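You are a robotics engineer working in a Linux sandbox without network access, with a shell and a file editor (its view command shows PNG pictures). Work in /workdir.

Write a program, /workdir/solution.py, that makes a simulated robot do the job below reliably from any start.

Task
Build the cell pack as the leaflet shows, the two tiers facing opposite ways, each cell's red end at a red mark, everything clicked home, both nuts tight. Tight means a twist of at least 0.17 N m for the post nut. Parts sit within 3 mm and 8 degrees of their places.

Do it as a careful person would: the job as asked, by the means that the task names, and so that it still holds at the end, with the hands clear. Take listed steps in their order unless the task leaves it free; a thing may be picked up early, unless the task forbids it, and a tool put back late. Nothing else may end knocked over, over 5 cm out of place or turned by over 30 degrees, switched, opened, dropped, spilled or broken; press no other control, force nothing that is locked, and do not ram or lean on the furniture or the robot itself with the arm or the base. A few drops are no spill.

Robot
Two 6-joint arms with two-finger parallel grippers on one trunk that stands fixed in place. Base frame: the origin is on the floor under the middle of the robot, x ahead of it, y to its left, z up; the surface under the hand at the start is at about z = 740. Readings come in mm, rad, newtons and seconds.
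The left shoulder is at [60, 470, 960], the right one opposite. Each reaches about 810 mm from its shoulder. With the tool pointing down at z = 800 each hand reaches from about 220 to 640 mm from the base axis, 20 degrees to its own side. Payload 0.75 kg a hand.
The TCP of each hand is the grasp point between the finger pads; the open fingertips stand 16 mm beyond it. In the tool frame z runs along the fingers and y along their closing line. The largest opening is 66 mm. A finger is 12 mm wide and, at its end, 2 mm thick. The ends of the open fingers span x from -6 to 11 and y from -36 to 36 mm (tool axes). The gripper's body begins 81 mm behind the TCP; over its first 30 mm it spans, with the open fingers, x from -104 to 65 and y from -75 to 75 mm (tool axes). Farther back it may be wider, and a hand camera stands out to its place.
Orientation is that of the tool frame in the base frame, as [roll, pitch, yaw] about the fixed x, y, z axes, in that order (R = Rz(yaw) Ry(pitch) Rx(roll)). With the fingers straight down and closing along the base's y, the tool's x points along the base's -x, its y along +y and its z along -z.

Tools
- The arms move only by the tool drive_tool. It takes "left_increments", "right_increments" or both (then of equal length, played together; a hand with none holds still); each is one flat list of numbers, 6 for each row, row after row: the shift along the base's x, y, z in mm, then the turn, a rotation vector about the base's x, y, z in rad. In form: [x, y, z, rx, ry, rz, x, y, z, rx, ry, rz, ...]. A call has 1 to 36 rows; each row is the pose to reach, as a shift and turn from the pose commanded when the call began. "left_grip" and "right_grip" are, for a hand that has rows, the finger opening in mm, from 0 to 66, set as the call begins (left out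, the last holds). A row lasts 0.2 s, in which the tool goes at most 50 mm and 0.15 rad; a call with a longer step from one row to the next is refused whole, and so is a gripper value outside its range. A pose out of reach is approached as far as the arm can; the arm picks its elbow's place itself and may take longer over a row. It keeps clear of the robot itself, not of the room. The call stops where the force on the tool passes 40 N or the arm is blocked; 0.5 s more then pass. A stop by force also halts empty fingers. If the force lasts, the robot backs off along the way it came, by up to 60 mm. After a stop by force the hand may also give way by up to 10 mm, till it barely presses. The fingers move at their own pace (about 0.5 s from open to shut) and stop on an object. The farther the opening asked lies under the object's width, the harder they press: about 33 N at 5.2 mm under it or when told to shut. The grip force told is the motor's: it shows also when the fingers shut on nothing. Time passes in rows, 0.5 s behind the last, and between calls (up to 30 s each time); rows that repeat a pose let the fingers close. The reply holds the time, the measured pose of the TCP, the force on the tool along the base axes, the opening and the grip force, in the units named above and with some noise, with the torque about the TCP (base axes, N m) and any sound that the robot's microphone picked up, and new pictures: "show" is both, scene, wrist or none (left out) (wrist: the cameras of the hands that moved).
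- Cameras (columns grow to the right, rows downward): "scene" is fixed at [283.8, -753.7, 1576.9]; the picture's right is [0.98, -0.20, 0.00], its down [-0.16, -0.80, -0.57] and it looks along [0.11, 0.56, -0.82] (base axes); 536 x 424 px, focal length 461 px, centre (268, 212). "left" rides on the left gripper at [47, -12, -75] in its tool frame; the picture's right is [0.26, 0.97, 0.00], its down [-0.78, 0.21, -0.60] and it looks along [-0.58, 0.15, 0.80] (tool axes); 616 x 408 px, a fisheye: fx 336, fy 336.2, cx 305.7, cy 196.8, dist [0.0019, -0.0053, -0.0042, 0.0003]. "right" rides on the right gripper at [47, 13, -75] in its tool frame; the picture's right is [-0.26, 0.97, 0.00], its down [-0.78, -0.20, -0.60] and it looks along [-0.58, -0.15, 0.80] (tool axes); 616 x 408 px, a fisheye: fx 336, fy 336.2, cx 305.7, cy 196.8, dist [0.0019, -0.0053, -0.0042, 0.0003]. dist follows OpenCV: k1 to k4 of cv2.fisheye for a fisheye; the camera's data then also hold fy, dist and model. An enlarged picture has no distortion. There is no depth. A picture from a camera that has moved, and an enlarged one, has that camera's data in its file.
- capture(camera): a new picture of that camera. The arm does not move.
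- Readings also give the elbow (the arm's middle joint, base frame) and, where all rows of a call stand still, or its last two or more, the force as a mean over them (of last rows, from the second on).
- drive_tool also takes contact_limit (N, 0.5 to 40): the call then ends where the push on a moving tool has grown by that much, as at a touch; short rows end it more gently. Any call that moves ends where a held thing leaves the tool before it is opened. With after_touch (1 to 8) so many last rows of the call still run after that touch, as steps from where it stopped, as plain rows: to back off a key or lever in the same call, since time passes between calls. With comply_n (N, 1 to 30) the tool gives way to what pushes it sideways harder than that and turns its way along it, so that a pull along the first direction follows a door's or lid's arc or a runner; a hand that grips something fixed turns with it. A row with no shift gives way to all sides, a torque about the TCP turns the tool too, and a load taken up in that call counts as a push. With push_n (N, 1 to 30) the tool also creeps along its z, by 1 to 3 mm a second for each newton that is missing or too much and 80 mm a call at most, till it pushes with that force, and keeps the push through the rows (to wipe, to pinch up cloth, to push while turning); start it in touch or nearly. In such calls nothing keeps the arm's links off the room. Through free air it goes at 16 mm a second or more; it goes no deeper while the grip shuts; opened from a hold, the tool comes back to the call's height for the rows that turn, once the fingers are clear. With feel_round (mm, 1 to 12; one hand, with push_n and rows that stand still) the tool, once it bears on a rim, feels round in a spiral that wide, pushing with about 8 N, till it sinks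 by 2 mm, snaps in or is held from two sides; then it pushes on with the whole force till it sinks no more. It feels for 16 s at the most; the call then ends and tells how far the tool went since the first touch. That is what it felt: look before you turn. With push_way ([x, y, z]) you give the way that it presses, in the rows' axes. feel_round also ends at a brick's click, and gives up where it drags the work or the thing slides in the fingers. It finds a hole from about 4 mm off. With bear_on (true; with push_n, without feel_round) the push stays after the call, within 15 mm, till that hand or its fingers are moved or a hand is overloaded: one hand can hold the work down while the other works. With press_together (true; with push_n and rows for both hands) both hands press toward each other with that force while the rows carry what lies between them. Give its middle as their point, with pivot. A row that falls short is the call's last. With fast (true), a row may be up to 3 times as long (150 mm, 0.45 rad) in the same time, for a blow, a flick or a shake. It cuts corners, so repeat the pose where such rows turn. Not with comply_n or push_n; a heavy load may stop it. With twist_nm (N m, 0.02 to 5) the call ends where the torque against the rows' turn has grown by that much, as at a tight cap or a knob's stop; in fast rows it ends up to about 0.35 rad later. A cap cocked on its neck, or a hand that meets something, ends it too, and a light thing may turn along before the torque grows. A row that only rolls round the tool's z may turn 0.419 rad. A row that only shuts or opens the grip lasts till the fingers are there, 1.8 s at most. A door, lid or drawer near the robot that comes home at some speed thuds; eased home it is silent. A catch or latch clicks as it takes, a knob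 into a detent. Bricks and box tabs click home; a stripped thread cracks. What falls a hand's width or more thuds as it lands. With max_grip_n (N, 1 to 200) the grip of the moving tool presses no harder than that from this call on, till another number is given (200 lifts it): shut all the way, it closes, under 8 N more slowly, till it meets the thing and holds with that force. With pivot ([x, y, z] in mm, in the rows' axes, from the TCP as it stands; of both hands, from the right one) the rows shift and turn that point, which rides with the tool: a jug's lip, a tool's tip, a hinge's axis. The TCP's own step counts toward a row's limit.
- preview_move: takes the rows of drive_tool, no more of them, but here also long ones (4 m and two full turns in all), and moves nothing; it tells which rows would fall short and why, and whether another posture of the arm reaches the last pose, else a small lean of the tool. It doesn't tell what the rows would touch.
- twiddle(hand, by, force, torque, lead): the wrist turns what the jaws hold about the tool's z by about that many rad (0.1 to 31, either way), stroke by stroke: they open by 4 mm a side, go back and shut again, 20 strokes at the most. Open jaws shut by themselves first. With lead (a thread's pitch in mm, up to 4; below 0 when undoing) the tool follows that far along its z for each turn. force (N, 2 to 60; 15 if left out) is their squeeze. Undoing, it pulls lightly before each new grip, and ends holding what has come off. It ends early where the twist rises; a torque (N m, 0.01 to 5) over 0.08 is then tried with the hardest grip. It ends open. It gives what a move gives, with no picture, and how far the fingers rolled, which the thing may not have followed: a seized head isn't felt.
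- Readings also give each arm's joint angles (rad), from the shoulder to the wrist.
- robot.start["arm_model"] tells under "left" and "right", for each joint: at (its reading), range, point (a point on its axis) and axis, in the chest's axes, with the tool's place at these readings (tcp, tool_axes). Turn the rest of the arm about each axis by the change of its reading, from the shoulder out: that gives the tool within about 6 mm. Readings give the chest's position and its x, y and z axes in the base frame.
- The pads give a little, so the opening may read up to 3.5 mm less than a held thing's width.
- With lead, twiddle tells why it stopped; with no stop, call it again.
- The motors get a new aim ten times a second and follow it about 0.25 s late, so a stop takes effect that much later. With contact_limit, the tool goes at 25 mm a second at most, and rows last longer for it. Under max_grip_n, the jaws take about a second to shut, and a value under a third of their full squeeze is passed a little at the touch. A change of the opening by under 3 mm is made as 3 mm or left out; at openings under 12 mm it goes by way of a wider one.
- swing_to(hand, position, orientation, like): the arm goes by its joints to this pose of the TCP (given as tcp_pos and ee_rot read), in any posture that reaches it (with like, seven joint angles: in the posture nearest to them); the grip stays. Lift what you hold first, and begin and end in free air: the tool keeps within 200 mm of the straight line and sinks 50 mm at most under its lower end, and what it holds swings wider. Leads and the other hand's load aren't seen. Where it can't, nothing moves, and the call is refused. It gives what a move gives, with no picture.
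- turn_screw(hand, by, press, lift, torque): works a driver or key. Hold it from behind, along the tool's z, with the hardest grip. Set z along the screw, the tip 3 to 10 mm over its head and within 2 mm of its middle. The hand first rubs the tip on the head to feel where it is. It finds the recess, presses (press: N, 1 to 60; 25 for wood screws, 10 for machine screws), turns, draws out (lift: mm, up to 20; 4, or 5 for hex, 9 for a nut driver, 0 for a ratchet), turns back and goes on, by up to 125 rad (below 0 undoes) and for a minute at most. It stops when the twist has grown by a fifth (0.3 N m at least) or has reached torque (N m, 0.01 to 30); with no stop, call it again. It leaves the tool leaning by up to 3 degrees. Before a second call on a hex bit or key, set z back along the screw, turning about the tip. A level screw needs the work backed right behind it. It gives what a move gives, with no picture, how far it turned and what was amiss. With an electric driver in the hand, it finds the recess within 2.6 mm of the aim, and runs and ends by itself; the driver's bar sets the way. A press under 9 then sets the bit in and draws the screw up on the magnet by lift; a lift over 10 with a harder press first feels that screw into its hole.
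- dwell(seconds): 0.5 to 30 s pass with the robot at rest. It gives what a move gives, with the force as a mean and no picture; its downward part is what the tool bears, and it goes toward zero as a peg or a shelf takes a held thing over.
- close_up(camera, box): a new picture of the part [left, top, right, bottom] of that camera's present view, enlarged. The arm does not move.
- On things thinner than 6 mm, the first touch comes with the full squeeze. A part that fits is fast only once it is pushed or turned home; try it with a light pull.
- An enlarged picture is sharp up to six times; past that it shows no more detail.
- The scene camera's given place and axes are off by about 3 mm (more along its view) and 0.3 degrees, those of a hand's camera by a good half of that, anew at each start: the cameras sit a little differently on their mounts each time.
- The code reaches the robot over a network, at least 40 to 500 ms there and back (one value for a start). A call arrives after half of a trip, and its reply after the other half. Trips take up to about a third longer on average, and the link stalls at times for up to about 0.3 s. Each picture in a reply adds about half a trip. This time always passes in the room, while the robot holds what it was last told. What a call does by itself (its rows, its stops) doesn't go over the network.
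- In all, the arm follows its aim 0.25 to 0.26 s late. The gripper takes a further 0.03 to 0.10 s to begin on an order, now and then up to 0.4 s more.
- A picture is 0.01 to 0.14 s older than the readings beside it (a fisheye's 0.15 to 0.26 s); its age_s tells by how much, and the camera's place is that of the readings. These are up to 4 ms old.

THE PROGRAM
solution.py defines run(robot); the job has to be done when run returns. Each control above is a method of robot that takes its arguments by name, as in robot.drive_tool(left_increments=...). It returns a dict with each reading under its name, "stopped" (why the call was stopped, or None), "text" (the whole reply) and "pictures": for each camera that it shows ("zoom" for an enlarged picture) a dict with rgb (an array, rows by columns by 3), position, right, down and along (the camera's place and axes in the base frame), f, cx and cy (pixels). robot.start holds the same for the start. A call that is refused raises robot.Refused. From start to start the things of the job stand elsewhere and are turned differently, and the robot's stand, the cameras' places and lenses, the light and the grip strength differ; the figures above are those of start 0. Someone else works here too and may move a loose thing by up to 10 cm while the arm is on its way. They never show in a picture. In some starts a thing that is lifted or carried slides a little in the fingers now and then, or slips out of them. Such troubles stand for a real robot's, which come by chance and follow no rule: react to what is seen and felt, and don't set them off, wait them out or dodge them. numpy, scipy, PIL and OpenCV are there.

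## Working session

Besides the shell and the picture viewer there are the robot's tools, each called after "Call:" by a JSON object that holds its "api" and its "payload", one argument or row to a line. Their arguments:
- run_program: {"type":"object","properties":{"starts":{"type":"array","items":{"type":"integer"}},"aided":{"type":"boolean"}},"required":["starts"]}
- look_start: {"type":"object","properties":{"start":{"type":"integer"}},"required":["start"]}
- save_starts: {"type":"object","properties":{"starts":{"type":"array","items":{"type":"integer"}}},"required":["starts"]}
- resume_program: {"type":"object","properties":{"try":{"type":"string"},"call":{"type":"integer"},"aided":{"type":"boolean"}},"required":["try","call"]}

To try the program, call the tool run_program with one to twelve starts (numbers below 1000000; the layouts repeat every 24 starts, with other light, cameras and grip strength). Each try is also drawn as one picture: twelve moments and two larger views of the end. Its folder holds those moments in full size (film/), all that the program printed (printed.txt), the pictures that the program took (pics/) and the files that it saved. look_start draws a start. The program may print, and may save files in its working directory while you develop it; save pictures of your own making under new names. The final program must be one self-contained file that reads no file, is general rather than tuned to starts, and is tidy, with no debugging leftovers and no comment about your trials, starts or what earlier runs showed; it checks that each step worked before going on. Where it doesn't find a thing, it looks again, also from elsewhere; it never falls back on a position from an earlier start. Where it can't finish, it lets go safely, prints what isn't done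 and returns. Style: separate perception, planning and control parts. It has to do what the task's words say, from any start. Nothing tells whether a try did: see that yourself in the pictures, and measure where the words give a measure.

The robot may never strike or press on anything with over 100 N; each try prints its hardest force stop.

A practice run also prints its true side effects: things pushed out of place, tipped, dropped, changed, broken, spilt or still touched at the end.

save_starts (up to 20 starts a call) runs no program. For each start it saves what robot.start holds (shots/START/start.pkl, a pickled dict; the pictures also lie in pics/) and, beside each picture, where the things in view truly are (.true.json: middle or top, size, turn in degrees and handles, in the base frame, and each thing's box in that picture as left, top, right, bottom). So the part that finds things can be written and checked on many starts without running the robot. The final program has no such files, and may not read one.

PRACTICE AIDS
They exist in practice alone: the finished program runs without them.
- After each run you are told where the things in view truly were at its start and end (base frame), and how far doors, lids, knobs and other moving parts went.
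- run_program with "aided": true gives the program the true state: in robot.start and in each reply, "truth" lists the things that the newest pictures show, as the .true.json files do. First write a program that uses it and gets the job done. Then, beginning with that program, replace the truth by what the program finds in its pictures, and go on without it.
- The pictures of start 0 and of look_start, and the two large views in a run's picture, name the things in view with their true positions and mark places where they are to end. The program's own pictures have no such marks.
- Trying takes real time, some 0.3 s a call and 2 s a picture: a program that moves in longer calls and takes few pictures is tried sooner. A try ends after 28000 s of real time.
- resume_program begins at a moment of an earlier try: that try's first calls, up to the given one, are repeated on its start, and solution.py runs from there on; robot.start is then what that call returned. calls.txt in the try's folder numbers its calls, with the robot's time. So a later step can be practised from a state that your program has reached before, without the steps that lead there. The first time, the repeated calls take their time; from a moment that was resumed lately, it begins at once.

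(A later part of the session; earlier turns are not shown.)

```bash
cd /workdir; cat src/e_*.py src/f_*.py
```

```text
# =====================================================================================
# What is known of the room
# =====================================================================================

class Thing:
    """A part and its pose. It has a `seat` once it is in the pack, and a `landmark` while it serves the calibration."""

    def __init__(self, kind, place):
        self.kind, self.place = kind, place
        self.landmark, self.seat, self.evidence = None, None, 0.0

    @property
    def middle(self):
        return apply(self.place, self.kind.shape[0].middle)


class Relief:
    """The heights of the room's surfaces on a grid of 1 mm."""

    CORNER, SIZE = np.array([150, -800]), np.array([620, 1600])
    # For the fingertips, the shanks and the hand's body: the least room beside and under them, and what is ample.
    TIGHT, AMPLE, TRAVEL = ((1, 0.2), (3, 1), (11, 4)), ((4, 0.2), (7, 5), (20, 12)), ((14, 14), (16, 14), (24, 14))

    def __init__(self, bodies):
        self.layers = {0: np.zeros(self.SIZE, np.float32)}
        for solids, place in bodies:
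            for solid in solids:
                self.add(solid, place)

    def add(self, solid, place):
        outline = apply(place, solid.points)[:, :2] - self.CORNER
        low, high = (np.clip(v, 0, self.SIZE).astype(int) for v in (np.ceil(outline.min(0)), outline.max(0) + 1))
        xs, ys = (np.arange(low[k], high[k], dtype=np.float32) + self.CORNER[k] - np.float32(place[k, 3]) for k in (0, 1))
        top, bottom = np.float32(np.inf), np.float32(-np.inf)
        for (a, b, c), d in zip(solid.planes[:, :3] @ place[:3, :3].T, solid.planes[:, 3]):
            level = np.add.outer(np.float32(a) * xs + np.float32(d), np.float32(b) * ys) / np.float32(-c if abs(c) > 1e-5 else -1e-5)
            top, bottom = (top, np.maximum(bottom, level)) if c < -1e-5 else (np.minimum(top, level), bottom)
        window = self.layers[0][low[0]:high[0], low[1]:high[1]]
        np.maximum(window, np.where(top >= bottom, top + np.float32(place[2, 3]), 0), out=window)

    def height(self, points, radius=0):
        """The highest surface within a radius of each point, or with a radius below 0 the lowest."""
        if radius not in self.layers:
            spread = cv2.dilate if radius > 0 else cv2.erode
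            self.layers[radius] = spread(self.layers[0], np.ones((2 * abs(radius) + 1,) * 2, np.uint8))
        rows, columns = (np.clip(points[..., k] - (self.CORNER[k] - 0.5), 0, self.SIZE[k] - 1).astype(np.intp) for k in (0, 1))
        return self.layers[radius][rows, columns]

    def room(self, tools, clouds, margins):
        """For each pose of the tool, by how much the clouds of points on it could sink before one lacks its margins."""
        least = np.full(len(tools), np.inf)
        for cloud, (beside, under) in zip(clouds, margins):
            for k in range(0, len(tools), 200):
                some = tools[k:k + 200].astype(np.float32)
                points = cloud.astype(np.float32) @ some[:, :3, :3].transpose(0, 2, 1) + some[:, None, :3, 3]
                least[k:k + 200] = np.minimum(least[k:k + 200], (points[..., 2] - self.height(points, beside)).min(1) - under)
        return least


class World:
    def __init__(self):
        self.things = []
        self.unseen = [([box((150, 770), (-800, 800), (TABLE_Z, 822), GROUND)], np.eye(4))]

    def add(self, kind, place):
        self.things.append(Thing(kind, place))
        return self.things[-1]

    def all(self, kind):
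        return [thing for thing in self.things if thing.kind is kind]

    def the(self, kind):
        return next(iter(self.all(kind)), None)

    def loose(self, kind):
        return [thing for thing in self.all(kind) if thing.seat is None]

    def complete(self):
        return all(len(self.all(kind)) >= count for kind, count in STOCK.items())

    def pack(self):
        """The base and all that has been put into it."""
        return [self.the(BASE)] + [thing for thing in self.things if thing.seat]

    def move_pack(self, place):
        for thing in self.pack():
            thing.place = place @ thing.seat.home if thing.seat else place

    def bodies(self, without=()):
        return [(thing.kind.shape, thing.place) for thing in self.things if thing not in without]

    def relief(self, without=(), reserved=()):
        return Relief(self.bodies(without) + self.unseen + list(reserved) + [(SURROUNDINGS, mat.place) for mat in self.all(MAT)])


# =====================================================================================
# Perception: finding the parts
# =====================================================================================

class HandPicture(Picture):
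    """A picture of a hand's camera, whose pose follows the arm's calibration."""

    def __init__(self, data, arm, q, gap):
        super().__init__(data)
        self.arm, self.q, self.gap = arm, q, gap
        self.recalibrate()

    def recalibrate(self):
        self.tool = self.arm.true_pose(self.q)
        self.camera = self.tool @ self.arm.mount()
        self.screens = [(finger_shape(self.gap), inv(self.arm.mount()))]


class Finder:
    """Keeps the world and the arms' calibration in step with the pictures."""

    def __init__(self, world, arms):
        self.world, self.calibration = world, Calibration(arms)

    def sight_fingers(self, picture):
        """Learn from the fingertips in a picture how the camera sits on the hand."""
        picture.screens = []
        fit = fit_shape([picture], fingertip_shape(picture.gap), picture.tool, [2, 2, 2, 0.004, 0.004, 0.004], spacing=4)
        if fit.share > 0.5:
            fit.place, turn = inv(picture.tool) @ fit.place, np.kron(np.eye(2), picture.tool[:3, :3])
            fit.information = turn.T @ fit.information @ turn
            self.calibration.add_sighting(picture.arm, None, picture.arm.mount(), fit, None)
            self.calibration.solve(1)
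        picture.recalibrate()

    def fit_level(self, picture, thing, reach=None):
        """Fit one of the large level parts, where it is expected or within a reach (along x and y) of that."""
        shape, others, guesses = thing.kind.shape, self.world.bodies(without=[thing]), [thing.place]
        if reach is not None:
            top = thing.place[2, 3] + (7 if thing.kind is DECK else 24)
            strips = int(reach[1] / 70) + 1
            guesses = [search_shape(picture, shape, shift(y=reach[1] * (2 * k + 1 - strips) / strips) @ thing.place, top, (70, 125),
                                    (reach[0], reach[1] / strips), np.arange(-1, 2) * 3 * DEG, 2.0)[1] for k in range(strips)]
        fits = [fit_shape([picture], shape, guess, [10, 10, 10, 0.07, 0.07, 0.07], others, 4 if reach is None else 6) for guess in guesses]
        best = max(fits, key=lambda fit: fit.share * min(fit.count, 100))
        best = fit_shape([picture], shape, best.place, [10, 10, 10, 0.07, 0.07, 0.07], others, 2)
        return best if best.share > 0.6 and best.count > 60 else None

    def sight(self, picture, thing, reach=None):
        """Measure a large level part and improve the calibration by it. Returns its pose as this picture has it, or None."""
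        fit = self.fit_level(picture, thing, reach)
        if fit is None:
            return None
        seen = inv(picture.camera) @ fit.place
        if thing.landmark is None:
            thing.landmark = self.calibration.add_place(flat(*fit.place[:2, 3], thing.place[2, 3], heading(fit.place[:, 0])))
        self.calibration.add_sighting(picture.arm, picture.q, picture.camera, fit, thing.landmark)
        self.calibration.solve(2)
        for other in self.world.things:
            if other.landmark is not None:
                other.place = self.calibration.places[other.landmark]
        picture.recalibrate()
        return picture.camera @ seen

    def ground(self, point):
        """The level of the mat or the table under a point."""
        x, y, _ = apply(inv(self.world.the(MAT).place), point)
        return MAT_Z if MAT_SPAN[0][0] < x < MAT_SPAN[0][1] and abs(y) < MAT_SPAN[1][1] else TABLE_Z

    def on_table(self, points, margin=0):
        x, y, _ = np.moveaxis(apply(inv(self.world.the(MAT).place), points), -1, 0)
        return (x > TABLE_SPAN[0][0] - margin) & (x < MAT_SPAN[0][1]) & (np.abs(y) < TABLE_SPAN[1][1]) & ((y > -440) | (x < -20))

    def neighbours(self, point, without=()):
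        """The bodies that may hide something at a point or lie behind it."""
        return [(thing.kind.shape, thing.place) for thing in self.world.things if thing not in without
                and thing.kind is not COVER and np.linalg.norm(thing.middle - point) < 80 + thing.kind.shape[0].radius]

    def refit(self, picture, kind, place, without=(), reach=3.0, height_doubt=1.0):
        """Fit a small part near a pose. The fit's share is lessened where the part's tint is missing."""
        others = self.neighbours(place[:3, 3], without)
        fit = fit_shape([picture], kind.shape, place, [5, 5, height_doubt, 0.15, 0.15, 0.15], others, reach, spacing=5)
        fit.share *= min(1.0, 1.3 * self.tinted_share(picture, kind, fit.place, others)[0])
        return fit

    def measure(self, picture, thing):
        """Fit a small part in an enlarged picture, which also tells its height."""
        sight, best = thing.middle - picture.camera[:3, 3], Fit(thing.place)
        for rise in (0, 8, -8):
            fit = Fit(shift(*(sight * rise / sight[2])) @ thing.place)
            for reach in (4, 1.5):
                fit = self.refit(picture, thing.kind, fit.place, [thing], reach, 10)
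            best = max(best, fit, key=lambda one: one.share)
            if best.share > 0.75:
                break
        return best

    def tinted_share(self, picture, kind, place, others):
        """Of each coloured piece of a part, the least share that has its tint where it shows, and the least share that shows."""
        view, tinted, showing = inv(picture.camera), 1.0, 1.0
        for solid, core, tint in zip(kind.shape, kind.cores, kind.tints):
            pixels = picture.pixels(apply(place, core))
            rays = picture.rays(pixels)
            depth, colour, _ = cast([(kind.shape, view @ place)], rays)
            shows = picture.inside(pixels, 3) & (cast(picture.screens + [(solids, view @ at) for solids, at in others], rays)[0] > depth - 3)
            own, showing = shows & (colour == solid.colour).all(1), min(showing, shows.mean())
            if own.mean() > 0.25:
                tinted = min(tinted, float(tints(picture.sample(pixels[own], picture.rgb)[None])[..., tint].mean()))
        return tinted, showing

    def identify(self, picture, kind, pixel):
        """The best fit of a kind of part to the patch of colour at a pixel."""
        ground = self.ground(picture.on_level(pixel, MAT_Z + 10))
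        point = picture.on_level(pixel, ground + 10)
        nearby = [body for body in self.neighbours(point) if body[0] is not MAT.shape]
        size, fits = kind.shape[0].radius + 14, []
        for rest in kind.rests:
            yaws = [0] if kind is NUT else np.arange(0, 360, 15) * DEG
            guess = search_shape(picture, kind.shape, shift(*point[:2], ground) @ rest, ground + 10, (size, size), (22, 22), yaws, 1.5, nearby)[1]
            middle = apply(guess, kind.shape[0].middle)
            for turn in (0,) if kind in (NUT, CELL) else (0, np.pi):
                fits.append(self.refit(picture, kind, flat(*middle, turn) @ shift(*-middle) @ guess))
                fits[-1].share *= 1 if rest is kind.rests[0] else 0.9
        best = max(fits, key=lambda fit: fit.share)
        return self.refit(picture, kind, best.place, reach=1.5)

    def recheck(self, picture, thing):
        """A new fit of a known small part, or None if too little of it shows."""
        if picture.scale(thing.middle) < 0.9 or self.tinted_share(picture, thing.kind, thing.place, self.neighbours(thing.middle, [thing]))[1] < 0.6:
            return None
        fit = self.refit(picture, thing.kind, thing.place, [thing])
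        if fit.share < 0.7:
            again = self.refit(picture, thing.kind, self.refit(picture, thing.kind, thing.place, [thing], 8.0).place, [thing])
            fit = again if again.share > fit.share else fit
        return fit

    def crowded(self, kind, place):
        """Whether a part would be inside another one."""
        return any(solid.distance(apply(inv(at) @ place, kind.cores[0])).min() < 0
                   for solids, at in self.neighbours(place[:3, 3]) if solids is not MAT.shape for solid in solids)

    def discover(self, picture, free):
        """Yield the kind and fit of each coloured part that lies on the free pixels."""
        tint = tints(picture.rgb)
        pixels = np.argwhere(free & (tint.max(2) > 0.5))[:, ::-1]
        points = picture.on_level(pixels, MAT_Z + 5)
        usable = pixels[picture.clear(pixels) & self.on_table(points, 30) & (np.linalg.norm(points - picture.camera[:3, 3], axis=1) < 380)]
        free = np.zeros_like(free)
        free[usable[:, 1], usable[:, 0]] = True
        for kinds in ((CELL,), (PLUG,), (GREEN_FUSE,), (YELLOW_FUSE, NUT)):
            while True:
                _, labels, sizes, middles = cv2.connectedComponentsWithStats((free & (tint[..., kinds[0].tints[0]] > 0.5)).astype(np.uint8))
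                k = 1 + sizes[1:, 4].argmax() if len(sizes) > 1 else 0
                if not k or sizes[k, 4] < (300 if CELL in kinds else 110) * picture.scale(picture.on_level(middles[k], MAT_Z)) ** 2:
                    break
                fit, kind = max(((self.identify(picture, kind, middles[k]), kind) for kind in kinds), key=lambda pair: pair[0].share)
                covered = picture.silhouette(kind.shape, fit.place, 3.0)
                if fit.share > 0.55 and self.tinted_share(picture, kind, fit.place, [])[1] > 0.6 and (covered & (labels == k)).any():
                    yield kind, fit
                    free &= ~covered
                else:
                    free &= labels != k

    def scan(self, picture):
        """Refit the coloured loose parts that a picture shows, add those that are new and forget those that are gone."""
        world, free, doubtful = self.world, np.ones((picture.height, picture.width), bool), []
        for thing in list(world.things):
            fit = self.recheck(picture, thing) if thing.kind.tints and not thing.seat else None
            if fit is not None and fit.share < 0.5:
                doubtful.append(thing)
                world.things.remove(thing)
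            elif thing.kind not in (MAT, COVER):
                free &= ~picture.silhouette(thing.kind.shape, thing.place if fit is None else fit.place, 3.0)
                if fit is not None and fit.share * fit.count > 0.7 * thing.evidence:
                    thing.place, thing.evidence = fit.place, fit.share * fit.count
        for kind, fit in self.discover(picture, free):
            if not self.crowded(kind, fit.place):
                same = [old for old in doubtful if old.kind is kind and np.linalg.norm(old.place[:3, 3] - fit.place[:3, 3]) < 30]
                thing = doubtful.pop(doubtful.index(same[0])) if same else Thing(kind, fit.place)
                thing.place, thing.evidence = fit.place, fit.share * fit.count
                world.things.append(thing)
        for thing in doubtful:
            if not self.crowded(thing.kind, thing.place) and self.tinted_share(picture, thing.kind, thing.place, self.neighbours(thing.middle))[0] > 0.3:
                world.things.append(thing)

    def track_pack(self, picture, reach=4.0):
        """Measure where the pack stands. Returns whether it was found."""
        pack = self.world.pack()
        shape = BASE.shape + [solid for thing in pack[1:] if thing.kind is not COVER for solid in thing.seat.shape]
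        others, place = self.world.bodies(without=pack), pack[0].place
        fit = Fit(flat(*place[:2, 3], MAT_Z, heading(place[:, 0])))
        for limit, spread in ((reach, [5, 5, 1, 0.005, 0.005, 0.03]), (1.5, [2, 2, 2, 0.01, 0.01, 0.02])):
            fit = fit_shape([picture], shape, fit.place, spread, others, limit)
        if fit.share > 0.5 and fit.count > 40:
            self.world.move_pack(fit.place)
            return True
        return False

    def fit_held(self, picture, thing, reach=4.0):
        """Fit the part that is between the fingers: it can only have slid and turned in their plane."""
        others = self.neighbours(thing.middle, [thing])
        fit = Fit(thing.place)
        for limit in (reach, 1.5):
            fit = fit_shape([picture], thing.kind.shape, fit.place, [2, 1, 1, 0.03, 0.1, 0.03], others, limit, 5, picture.tool[:3, :3])
        return fit

    def search_cover(self, pictures, middle, reach):
        """The likeliest poses of the clear cover within a reach of a point: where its top's and its foot's outlines show together."""
        step, mat, masks = 1.5, self.world.the(MAT), []
        xs, ys = (middle[k] + np.arange(-reach[k] - 50, reach[k] + 50, step) for k in (0, 1))
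        for picture in pictures:
            pixels = np.stack(np.meshgrid(np.arange(0, picture.width, 4), np.arange(0, picture.height, 4)), -1)
            shown = picture.clear(pixels) & self.on_table(picture.on_level(pixels, TABLE_Z), -4)
            shown = cv2.erode(cv2.resize(shown.astype(np.uint8), (picture.width, picture.height)), np.ones((9, 9), np.uint8)) > 0
            for thing in self.world.things:
                if thing.kind is not COVER:
                    shown &= ~picture.silhouette(thing.kind.shape[2:] if thing is mat else thing.kind.shape, thing.place, 3.5)
            masks.append(shown)

        @lru_cache(maxsize=None)
        def field(level):
            grid = np.stack(np.broadcast_arrays(xs[:, None], ys, level), -1)
            fields, worths = zip(*(edge_field(picture, shown, grid) for picture, shown in zip(pictures, masks)))
            return sum(fields) / (sum(worths) + 0.7)[..., None]

        found = []
        for rest in COVER.rests[:2] + COVER.rests[3:]:
            sizes = np.abs(rest[:3, :3]) @ COVER_SIZE
            for ground in (MAT_Z, TABLE_Z):
                both, best = field(ground + sizes[2]) + 0.7 * field(ground), (-1, None)
                for yaw in np.arange(0, 180, 4) * DEG:
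                    template = outline_template(sizes[:2], yaw, step)
                    match = sum(cv2.filter2D(both[..., k], -1, template[..., k], borderType=cv2.BORDER_CONSTANT) for k in (0, 1))
                    row, column = np.unravel_index(match.argmax(), match.shape)
                    if match[row, column] > best[0]:
                        best = float(match[row, column]), flat(xs[row], ys[column], ground, yaw) @ rest
                found.append(best)
        return sorted(found, key=lambda pair: -pair[0])
```

```bash
cd /workdir; cat src/g_*.py src/h_*.py
```

```text
# =====================================================================================
# Planning
# =====================================================================================

HOVER = 35.0
ROW_SHIFT, ROW_TURN = 40.0, 0.135


def leaning(yaw, tilt=0.0, towards=0.0):
    """The tool's orientation: turned about the vertical, then tilted to point towards a heading."""
    return rot(np.array([np.sin(towards), -np.cos(towards), 0]) * tilt) @ rot(EZ * yaw) @ DOWN


ORIENTATIONS = np.array([leaning(yaw * DEG, tilt * DEG, towards * DEG) for yaw in range(0, 360, 15)
                         for tilt in range(0, 51, 10) for towards in range(0, 360 if tilt else 1, 30)])


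def plan_view(arm, relief, target, wish, distance):
    """Joint angles that bring a point well into the camera's picture, with the tool turned about as wished."""
    camera, off_axis = arm.given_mount[:3, 3], 24 * DEG
    sight = unit(np.array([-np.sin(off_axis), -camera[1] / 150, np.cos(off_axis)]))
    unlike = np.arccos(np.clip((np.einsum('nij,ij->n', ORIENTATIONS, wish) - 1) / 2, -1, 1)) \
        + 2 * np.arccos(np.clip(ORIENTATIONS[:, :, 2] @ wish[:, 2], -1, 1))
    for far in distance * np.array([1, 1.25, 1.6, 2]):
        tools = poses(target - ORIENTATIONS @ (camera + far * sight), ORIENTATIONS)
        reached = np.flatnonzero(arm.slack(arm.joints(tools, 1)) > 0.08)
        best = reached[np.argsort(unlike[reached])[:150]]
        free = best[relief.room(tools[best], hand_cloud(WIDEST, WIDEST), Relief.TRAVEL) > 10]
        if len(free):
            return arm.joints(tools[free[0]])
    return None


def plan_transit(arm, relief, start, goal, gaps, load=None):
    """Joint angles from start to goal, raised on the way so that the hand and its load (points on the tool) pass over everything."""
    plain = np.linspace(start, goal, 41)
    tools = arm.true_pose(plain)
    clouds = list(hand_cloud(*gaps))
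    if load is not None:
        clouds[0] = np.vstack([clouds[0], load])
    lack = np.maximum(-relief.room(tools, clouds, Relief.TRAVEL), 0)
    run = np.linalg.norm(np.diff(tools[:, :3, 3], axis=0), axis=1) + 100 * np.abs(np.diff(plain[:, 3:], axis=0)).max(1)
    run = np.r_[0, np.cumsum(run)]
    tools[:, 2, 3] += (lack - 0.5 * np.abs(run - run[:, None])).max(1)
    raised = np.clip(plain + wrap(arm.joints(tools) - plain), JOINT_LOW, JOINT_HIGH)
    return np.vstack([start, raised, goal])


def paced(arm, path, pace=1.0):
    """A path cut into rows, at a share of the greatest speed, starting and ending gently."""
    tools = arm.read_pose(path)
    steps = np.array([between(a, b) for a, b in zip(tools, tools[1:])])
    effort = np.maximum(np.linalg.norm(steps[:, :3], axis=1) / ROW_SHIFT, np.linalg.norm(steps[:, 3:], axis=1) / ROW_TURN)
    effort = np.r_[0, np.cumsum(effort + 1e-6)]
    counts = np.arange(1, int(effort[-1] / pace / 0.93) + 4)
    speeds = np.minimum(1, np.minimum(0.4 * counts, 0.3 * counts[::-1] - 0.15))
    return np.stack([np.interp(np.cumsum(speeds) / speeds.sum() * effort[-1], effort, joint) for joint in path.T], 1)


LEANS = np.arange(-45, 46, 7.5) * DEG
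GOOD_ENOUGH = 3.0


def raised(places, height):
    return shift(z=height) @ places


@lru_cache(maxsize=None)
def grasps_of(kind):
    """The ways to hold a part: the tool's poses in its frame, the widths between the fingers, and how poor each hold is."""
    grasps = []
    for grip in kind.grips:
        for flip, lean, spot, depth in product((0, np.pi), LEANS, grip.spots, grip.depths):
            turn, tip = rot(EY * lean) @ rot(EZ * flip) @ DOWN, np.array([spot, 0, 5 * abs(np.sin(lean)) - depth])
            grasps.append((grip.frame @ pose(tip - turn @ [grip.centre, 0, TIP[2]], turn), grip.width,
                           0.02 * abs(spot) + 0.15 * (grip.depths[0] - depth)))
    return [np.array(column) for column in zip(*grasps)]


def reach_costs(arm, tools, rise=HOVER):
    """How awkward each pose of the tool is for the arm and its camera; inf where the arm can't come down to it."""
    tilt = np.arccos(np.clip(-tools[:, 2, 2], -1, 1))
    costs, some = np.full(len(tools), np.inf), np.flatnonzero(tilt < 68 * DEG)
    low, high = arm.joints(tools[some], 1), arm.joints(raised(tools[some], rise), 1)
    slack = np.minimum(arm.slack(low), arm.slack(high)) - (np.abs(low - high).max(1) > 1)
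    grazing = np.arccos(np.clip(tools[some, 2, :3] @ unit(arm.given_mount[:3, 3] - TIP), -1, 1))
    costs[some] = np.where(slack > 0.03, tilt[some] ** 2 + 2 * ramp(slack, 0.35, 0) ** 2 + ramp(grazing, 45 * DEG, 90 * DEG), np.inf)
    return costs


class Stances:
    """For each grasp of a part at a pose, with one arm: its cost, the best twin of that pose, the fingers' opening and the lift needed.

    The fingers open by one of `spreads` (mm, cost) beyond the part's width; the part may stay up to `give` above the pose.
    """

    PICKING, PUTTING = ((12, 0.0), (6, 0.8)), ((3.5, 0.0),)

    def __init__(self, arm, relief, kind, place, spreads, give=0.0, rise=HOVER, wanted=True):
        grasps, widths, _ = grasps_of(kind)
        twins = place @ kind.twins
        twin, grasp = np.nonzero(np.broadcast_to(wanted, (len(twins), len(grasps))))
        tools = twins[twin] @ grasps[grasp]
        reach = reach_costs(arm, tools, rise) + 3 * tools[:, 2, 1] ** 2
        table = np.full((len(spreads), len(twins), len(grasps), 2), np.inf)
        for width, (k, (spread, penalty)) in product(set(widths), enumerate(spreads)):
            some = np.flatnonzero(np.isfinite(reach) & (widths[grasp] == width))
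            clouds = hand_cloud(width, width + spread)
            lift = np.maximum(-relief.room(tools[some], clouds, Relief.TIGHT), 0)
            some, lift = some[lift <= give], lift[lift <= give]
            cramped = np.clip(-relief.room(tools[some], clouds, Relief.AMPLE) - lift, 0, 10)
            table[k, twin[some], grasp[some]] = np.stack([reach[some] + penalty + 0.15 * cramped + 0.15 * lift, lift], 1)
        spread, twin = np.divmod(table[..., 0].reshape(-1, len(grasps)).argmin(0), len(twins))
        self.arm, self.kind, self.twins, self.openings = arm, kind, kind.twins[twin], widths + np.array(spreads)[spread, 0]
        self.costs, self.lifts = table[spread, twin, np.arange(len(grasps))].T
        self.place = place


class Transfer:
    """The best way for one arm to take a part from one stance to another."""

    def __init__(self, pick, put):
        grasps, widths, flaws = grasps_of(pick.kind)
        costs = pick.costs + put.costs + flaws
        k = costs.argmin()
        self.arm, self.cost, self.number, self.grasp, self.width = pick.arm, costs[k], k, grasps[k], widths[k]
        self.pick_twin, self.opening, self.goal, self.put_twin = pick.twins[k], pick.openings[k], put.place, put.twins[k]
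        self.seat = None


def cheapest(plans):
    return min((plan for plan in plans if plan is not None and np.isfinite(plan.cost)), key=lambda plan: plan.cost, default=None)


def pick_stances(arms, relief, thing):
    return [Stances(arm, relief, thing.kind, thing.place, Stances.PICKING, give=1.0) for arm in arms]


def seat_stances(arms, relief, seat, pack):
    upright = np.abs(grasps_of(NUT)[0][:, 2, 2]) > 0.999 if seat.kind is NUT else True
    return [Stances(arm, relief, seat.kind, pack @ seat.home, Stances.PUTTING, seat.give + 1.0, seat.entry + 25, upright) for arm in arms]


def free_places(relief, kind, rests, near, count):
    """Poses in which a part can rest on level ground with room round it, at a number of spots near a point."""
    spots = corners(np.arange(270, 621, 12), np.arange(-600, 601, 12), [0])
    spots[:, 2] = relief.height(spots)
    spots = spots[np.isin(spots[:, 2].round(), (MAT_Z, TABLE_Z))]
    spots, places = spots[np.argsort(np.linalg.norm(spots[:, :2] - near[:2], axis=1))], []
    for rest in rests:
        turned = poses(np.zeros(3), turns(2, np.arange(0, 360 if kind is not NUT else 1, 30) * DEG))
        feet = thinned(apply(rest, kind.skin) * [1, 1, 0], 10) @ turned[:, :3, :3].transpose(0, 2, 1)
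        fits = np.stack([(relief.height(spots[:, None] + foot, 18).max(1) < spots[:, 2] + 0.5)
                         & (relief.height(spots[:, None] + 0.6 * foot, -8).min(1) > spots[:, 2] - 0.5) for foot in feet], 1)
        for _ in range(count):
            left = np.flatnonzero(fits.any(1))
            if len(left):
                k = left[fits[left[:8]].sum(1).argmax()]
                places += list(shift(*spots[k]) @ turned[fits[k]] @ rest)
                fits[np.linalg.norm(spots - spots[k], axis=1) < 55] = False
    return places


def plan_stopover(picks, puts, relief, kind):
    """The first of two transfers that take a part to its seat by way of a free place."""
    plans = []
    for place in free_places(relief, kind, kind.rests, np.array([370, 0]), 7):
        first = cheapest(Transfer(pick, Stances(pick.arm, relief, kind, place, Stances.PICKING[:1], 1.0, wanted=np.isfinite(pick.costs)))
                         for pick in picks if np.isfinite(pick.costs).any())
        second = first and cheapest(Transfer(Stances(put.arm, relief, kind, place, Stances.PICKING[:1], 1.0, wanted=np.isfinite(put.costs)), put)
                                    for put in puts if np.isfinite(put.costs).any())
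        if second:
            first.cost += second.cost
            plans.append(first)
    return cheapest(plans)


def plan_removal(picks, relief, thing):
    """A transfer of a part to a free place nearby."""
    plans = []
    for place in free_places(relief, thing.kind, thing.kind.rests, thing.middle, 5):
        plan = cheapest(Transfer(pick, Stances(pick.arm, relief, thing.kind, place, Stances.PICKING[:1], 1.0, wanted=np.isfinite(pick.costs)))
                        for pick in picks if np.isfinite(pick.costs).any())
        if plan:
            step = between(thing.place @ plan.pick_twin, place @ plan.put_twin)
            plan.cost += np.linalg.norm(step[:3]) / 300 + 0.3 * np.linalg.norm(step[3:])
            plans.append(plan)
    return cheapest(plans)


def swept_by_base(start, goal, margin):
    """The room that the base takes on its way to a goal, with a margin there."""
    plate = corners((-56.3, 49.7), (-118, 118), (-40, 40))
    return Solid(np.vstack([apply(start, plate), apply(goal, plate + margin * np.sign(plate) * [1, 1, 0])]), GROUND)


def plan_workplace(arms, world):
    """Where to slide the base so that each post is well within reach of an upright hand, and what is in the way of that."""
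    base, mat, deck = (world.the(kind) for kind in (BASE, MAT, DECK))
    fixed = np.vstack([apply(mat.place, skin(MAT.shape[2:], 4.0)), apply(deck.place @ shift(y=8), DECK.skin)])
    movable = [(thing, apply(thing.place, thing.kind.skin)) for thing in world.things if thing not in (base, mat, deck)]
    choices = []
    for x, y in product(np.arange(430, 531, 2.5), range(-48, 49, 6)):
        goal = flat(x, y, MAT_Z, heading(mat.place[:, 0]))
        tools = [pose(apply(goal, (0, arm.sign * POST_Y, POST_TOP + 15)), DOWN) for arm in arms]
        slack = min(arm.joints(tool, 1)[2] - JOINT_LOW[2] for arm, tool in zip(arms, tools))
        spare = swept_by_base(base.place, goal, 0).distance(fixed).min() if slack > -0.2 else 0
        if spare > 0:
            narrow, wide = swept_by_base(base.place, goal, 10), swept_by_base(base.place, goal, 20)
            in_way = [thing for thing, points in movable if (narrow if thing.kind is HOLDER else wide).distance(points).min() < 2]
            choices.append((len(in_way) + 5 * (max(0.45 - slack, 0) / 0.45) ** 2 + 0.5 * ramp(spare, 5, 0) + abs(y) / 40, goal, in_way))
    return min(choices, key=lambda choice: choice[0])[1:] if choices else (None, [])


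def plan_push(arm, relief, top, gap, now):
    """The tool's pose in which the fingertips best bear on the point `top`, whose y is their closing line."""
    tools = []
    for flip, lean in product((0, np.pi), LEANS):
        turn = rot(EY * lean) @ rot(EZ * flip) @ DOWN
        corner = TIP + 5 * EX * np.sign(-turn[2, 0]) * (abs(lean) > 0.01)
        tools.append(top @ pose(-turn @ corner, turn))
    tools = np.array(tools)
    costs = reach_costs(arm, tools, 25) + [0.4 * np.linalg.norm(between(now, tool)[3:]) for tool in tools]
    costs[relief.room(raised(tools, 3), hand_cloud(gap, gap)[1:], Relief.TIGHT[1:]) < 0] = np.inf
    return tools[costs.argmin()] if np.isfinite(costs.min()) else None


# =====================================================================================
# Control
# =====================================================================================

MOST_ROWS = 34
# How far a joint's aim leads it (rad): for each unit of its load, while it slides, and at most while it sticks.
DROOP = np.array([0, -7, -3.8, -40, -42, 0]) / 1000
SLIDING = np.array([2.4, 7, 6, 2.5, 3.4, 3]) / 1000
STICKING = np.array([3.5, 7, 7, 5.5, 5.5, 7]) / 1000
LOADED_FRICTION = np.array([0, 4, 0, 0, 0, 0]) / 1000
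STIFFNESS = np.array([240, 240, 230, 40, 40, 40])
SHOULDER = np.eye(6)[1]


class Link:
    """Passes calls to the robot and keeps the newest of each reading."""

    def __init__(self, robot):
        self.robot, self.reply = robot, dict(robot.start)

    def call(self, tool, **arguments):
        self.reply.update({'stopped': None}, **getattr(self.robot, tool)(**arguments))
        return self.reply


class Hand:
    """Moves one arm along paths of joint angles, making up for the joints' friction, and takes its pictures.

    `held` is the thing between its fingers, and `load` that thing's pose in the tool's frame.
    """

    def __init__(self, link, side):
        self.link, self.side = link, side
        self.lens = Picture(link.reply['pictures'][side])
        self.arm, self.mounts = Arm(side, inv(self.reading) @ self.lens.camera), 1
        self.signs = np.where([1, 0, 0, 1, 0, 1], -self.arm.sign, 1)
        self.aim, self.aim_known = self.balance(self.q), False
        self.held, self.load, self.hold_gap = None, None, 0.0

    def read(self, name):
        return self.link.reply[f'{self.side}_{name}']

    @property
    def reading(self):
        return pose(self.read('tcp_pos'), Rotation.from_euler('xyz', self.read('ee_rot')).as_matrix())

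    @property
    def q(self):
        """The joint angles: their own coarse readings, refined by the reading of the tool's pose."""
        coarse = np.delete(self.read('joint angles'), 2) * self.signs
        tool, origins, axes = self.arm.chain(coarse)
        trust = 1 / np.array([0.1] * 3 + [0.001] * 3) ** 2
        rates = np.hstack([np.cross(axes, tool[:3, 3] - origins), axes])
        return coarse + np.linalg.solve(rates * trust @ rates.T + np.eye(6) / 0.0006 ** 2, rates * trust @ between(tool, self.reading))

    @property
    def tool(self):
        return self.arm.true_pose(self.q)

    @property
    def gap(self):
        return self.read('finger_gap')

    def command(self, aims, grip=None, **options):
        """Send the motors through joint aims, one for each row or as many more as the rows' limits need."""
        rows, last = [], self.aim
        for aim in aims:
            step = between(*self.arm.read_pose(np.array([last, aim])))
            count = int(max(np.linalg.norm(step[:3]) / ROW_SHIFT, np.linalg.norm(step[3:]) / ROW_TURN)) + 1
            rows += list(np.linspace(last, aim, count + 1)[1:])
            last = aim
        if grip is not None:
            options[f'{self.side}_grip'] = float(grip)
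        heard = ''
        while rows:
            start = self.arm.read_pose(self.aim)
            steps = [between(start, p) for p in self.arm.read_pose(np.array(rows[:MOST_ROWS]))]
            count = next((k for k, step in enumerate(steps) if np.linalg.norm(step[3:]) > 2.9), len(steps))
            reply = self.link.call('drive_tool', **{f'{self.side}_increments': np.ravel(steps[:count]).tolist()}, **options)
            heard += reply['text']
            if reply['stopped']:
                self.aim, self.aim_known = self.balance(self.q), False
                break
            self.aim, rows = rows[count - 1], rows[count:]
        return heard

    def balance(self, q):
        """The aim at which the motors just bear the arm's weight."""
        return q + DROOP * self.arm.loads(q)

    def anchor(self):
        """Make the motors' aim known again, by a swing on the spot."""
        if not self.aim_known:
            self.aim, self.aim_known = self.balance(self.q), True
            tool = self.arm.read_pose(self.aim)
            self.link.call('swing_to', hand=self.side, position=tool[:3, 3].tolist(), like=np.insert(self.aim * self.signs, 2, 0).tolist(),
                           orientation=Rotation.from_matrix(tool[:3, :3]).as_euler('xyz').tolist())

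    def follow(self, path, rest=0, **options):
        """Go through joint angles, one for each row."""
        at, way, aims = self.q, np.zeros(6), []
        for q in path:
            moves = np.abs(q - at) > 0.001
            way, at = np.where(moves, np.sign(q - at), way), np.where(moves, q, at)
            aims.append(self.balance(q) + way * (SLIDING + LOADED_FRICTION * self.arm.loads(q)))
        return self.command(aims + aims[-1:] * rest, **options)

    def creep(self, goal, points, share=0.65, rows=2):
        """Lean on the joints, too gently for them to jump, so that points on the tool drift towards a goal pose's."""
        q = self.q
        miss = (apply(goal, points) - apply(self.tool, points)) * [1, 1, 0.3]
        rates = self.arm.rates(q, points) * [1, 1, 0.3]
        wanted = np.einsum('pjk,pk->j', rates, miss) / np.maximum(np.sqrt((rates ** 2).sum((0, 2)) * len(points)), 60)
        self.command([self.balance(q) + share * (STICKING + LOADED_FRICTION * self.arm.loads(q)) * np.clip(wanted / 0.3, -1, 1)] * rows)

    def line(self, goal, speed=8.0, **options):
        """Move the tool straight to a pose, by about `speed` mm in a row."""
        start = self.tool
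        step = between(start, goal)
        count = int(max(np.linalg.norm(step[:3]), 100 * np.linalg.norm(step[3:])) / speed) + 2
        shares = np.sin(np.linspace(0, QUARTER, count + 1)[1:]) if count > 2 else (0.5, 1)
        return self.follow(self.arm.joints(np.array([nudge(start, step * share) for share in shares])), **options)

    def miss(self, goal, points):
        """How far points on the tool are from where a goal pose has them: to the side, and in height."""
        off = apply(self.tool, points) - apply(goal, points)
        return np.linalg.norm(off[:, :2], axis=1).max(), off[:, 2].mean()

    def settle(self, goal, points, tolerance, tries=4):
        """Work points on the tool to within a tolerance of where a goal pose has them."""
        for _ in range(tries):
            aside, above = self.miss(goal, points)
            if max(aside, 0.7 * abs(above)) < tolerance:
                break
            if aside > 3 or abs(above) > 1.5:
                self.follow([self.arm.joints(goal)])
            else:
                self.creep(goal, points)

    def on_arc(self, goal, points):
        """The tool's pose at its present height from which the shoulder alone would lower it to a goal pose."""
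        q = self.arm.joints(goal)
        return self.arm.true_pose(q + SHOULDER * self.miss(goal, points)[1] / self.arm.rates(q, points)[:, 1, 2].mean())

    def align(self, goal, points, tolerance, tries=8):
        """Work points on the tool onto the shoulder's arc down to a goal pose. Returns how far they stay off."""
        for _ in range(tries):
            wanted = self.on_arc(goal, points)
            if self.miss(wanted, points)[0] < tolerance:
                break
            self.creep(wanted, points)
        return self.miss(self.on_arc(goal, points), points)[0]

    def sink(self, depth, points):
        """Lower points on the tool by the shoulder alone, which moves without jumps."""
        q = self.q
        turn = -depth / self.arm.rates(q, points)[:, 1, 2].mean()
        return self.follow([q + SHOULDER * turn * share for share in np.linspace(0, 1, int(depth / 2.5) + 2)[1:]], rest=1)

    def press(self, point, force, rows=6):
        """Push straight down with a point on the tool, and ease off again. Returns what was heard and the lowest pose."""
        q = self.q
        torques = -force * self.arm.rates(q, [point])[0, :, 2] / 1000
        lead = torques / STIFFNESS + np.clip(torques / 0.3, -1, 1) * (SLIDING + LOADED_FRICTION * self.arm.loads(q))
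        heard = self.command([self.balance(q) + lead * share for share in np.r_[np.linspace(0, 1, rows + 1)[1:], 1]])
        lowest = self.tool
        self.command(np.linspace(self.aim, self.balance(self.q), 4)[1:])
        return heard, lowest

    def grip(self, opening, **options):
        return self.command([self.aim], grip=opening, **options)

    def picture(self):
        """A new picture of the hand's camera, taken at rest."""
        for _ in range(3):
            before = self.reading
            self.command([self.aim], show='wrist')
            if np.linalg.norm(between(before, self.reading)[:3]) < 0.8:
                break
        data = self.link.reply['pictures'][self.side]
        self.mounts += 1
        change = between(self.arm.given_mount, inv(self.reading) @ Picture(data).camera)
        self.arm.given_mount = nudge(self.arm.given_mount, change / self.mounts)
        return HandPicture(data, self.arm, self.q, self.gap)

    def close_up(self, point, radius):
        """An enlarged picture of what lies within a radius of a point."""
        seen = apply(inv(self.tool @ self.arm.mount()), point)
        half = np.clip(self.lens.focal[0] * radius / np.linalg.norm(seen), 40, self.lens.height / 2)
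        middle = np.clip(self.lens.project(seen), half, np.array([self.lens.width, self.lens.height]) - half)
        data = self.link.call('close_up', camera=self.side, box=[int(v) for v in np.r_[middle - half, middle + half]])['pictures']['zoom']
        return HandPicture(data, self.arm, self.q, self.gap)
```

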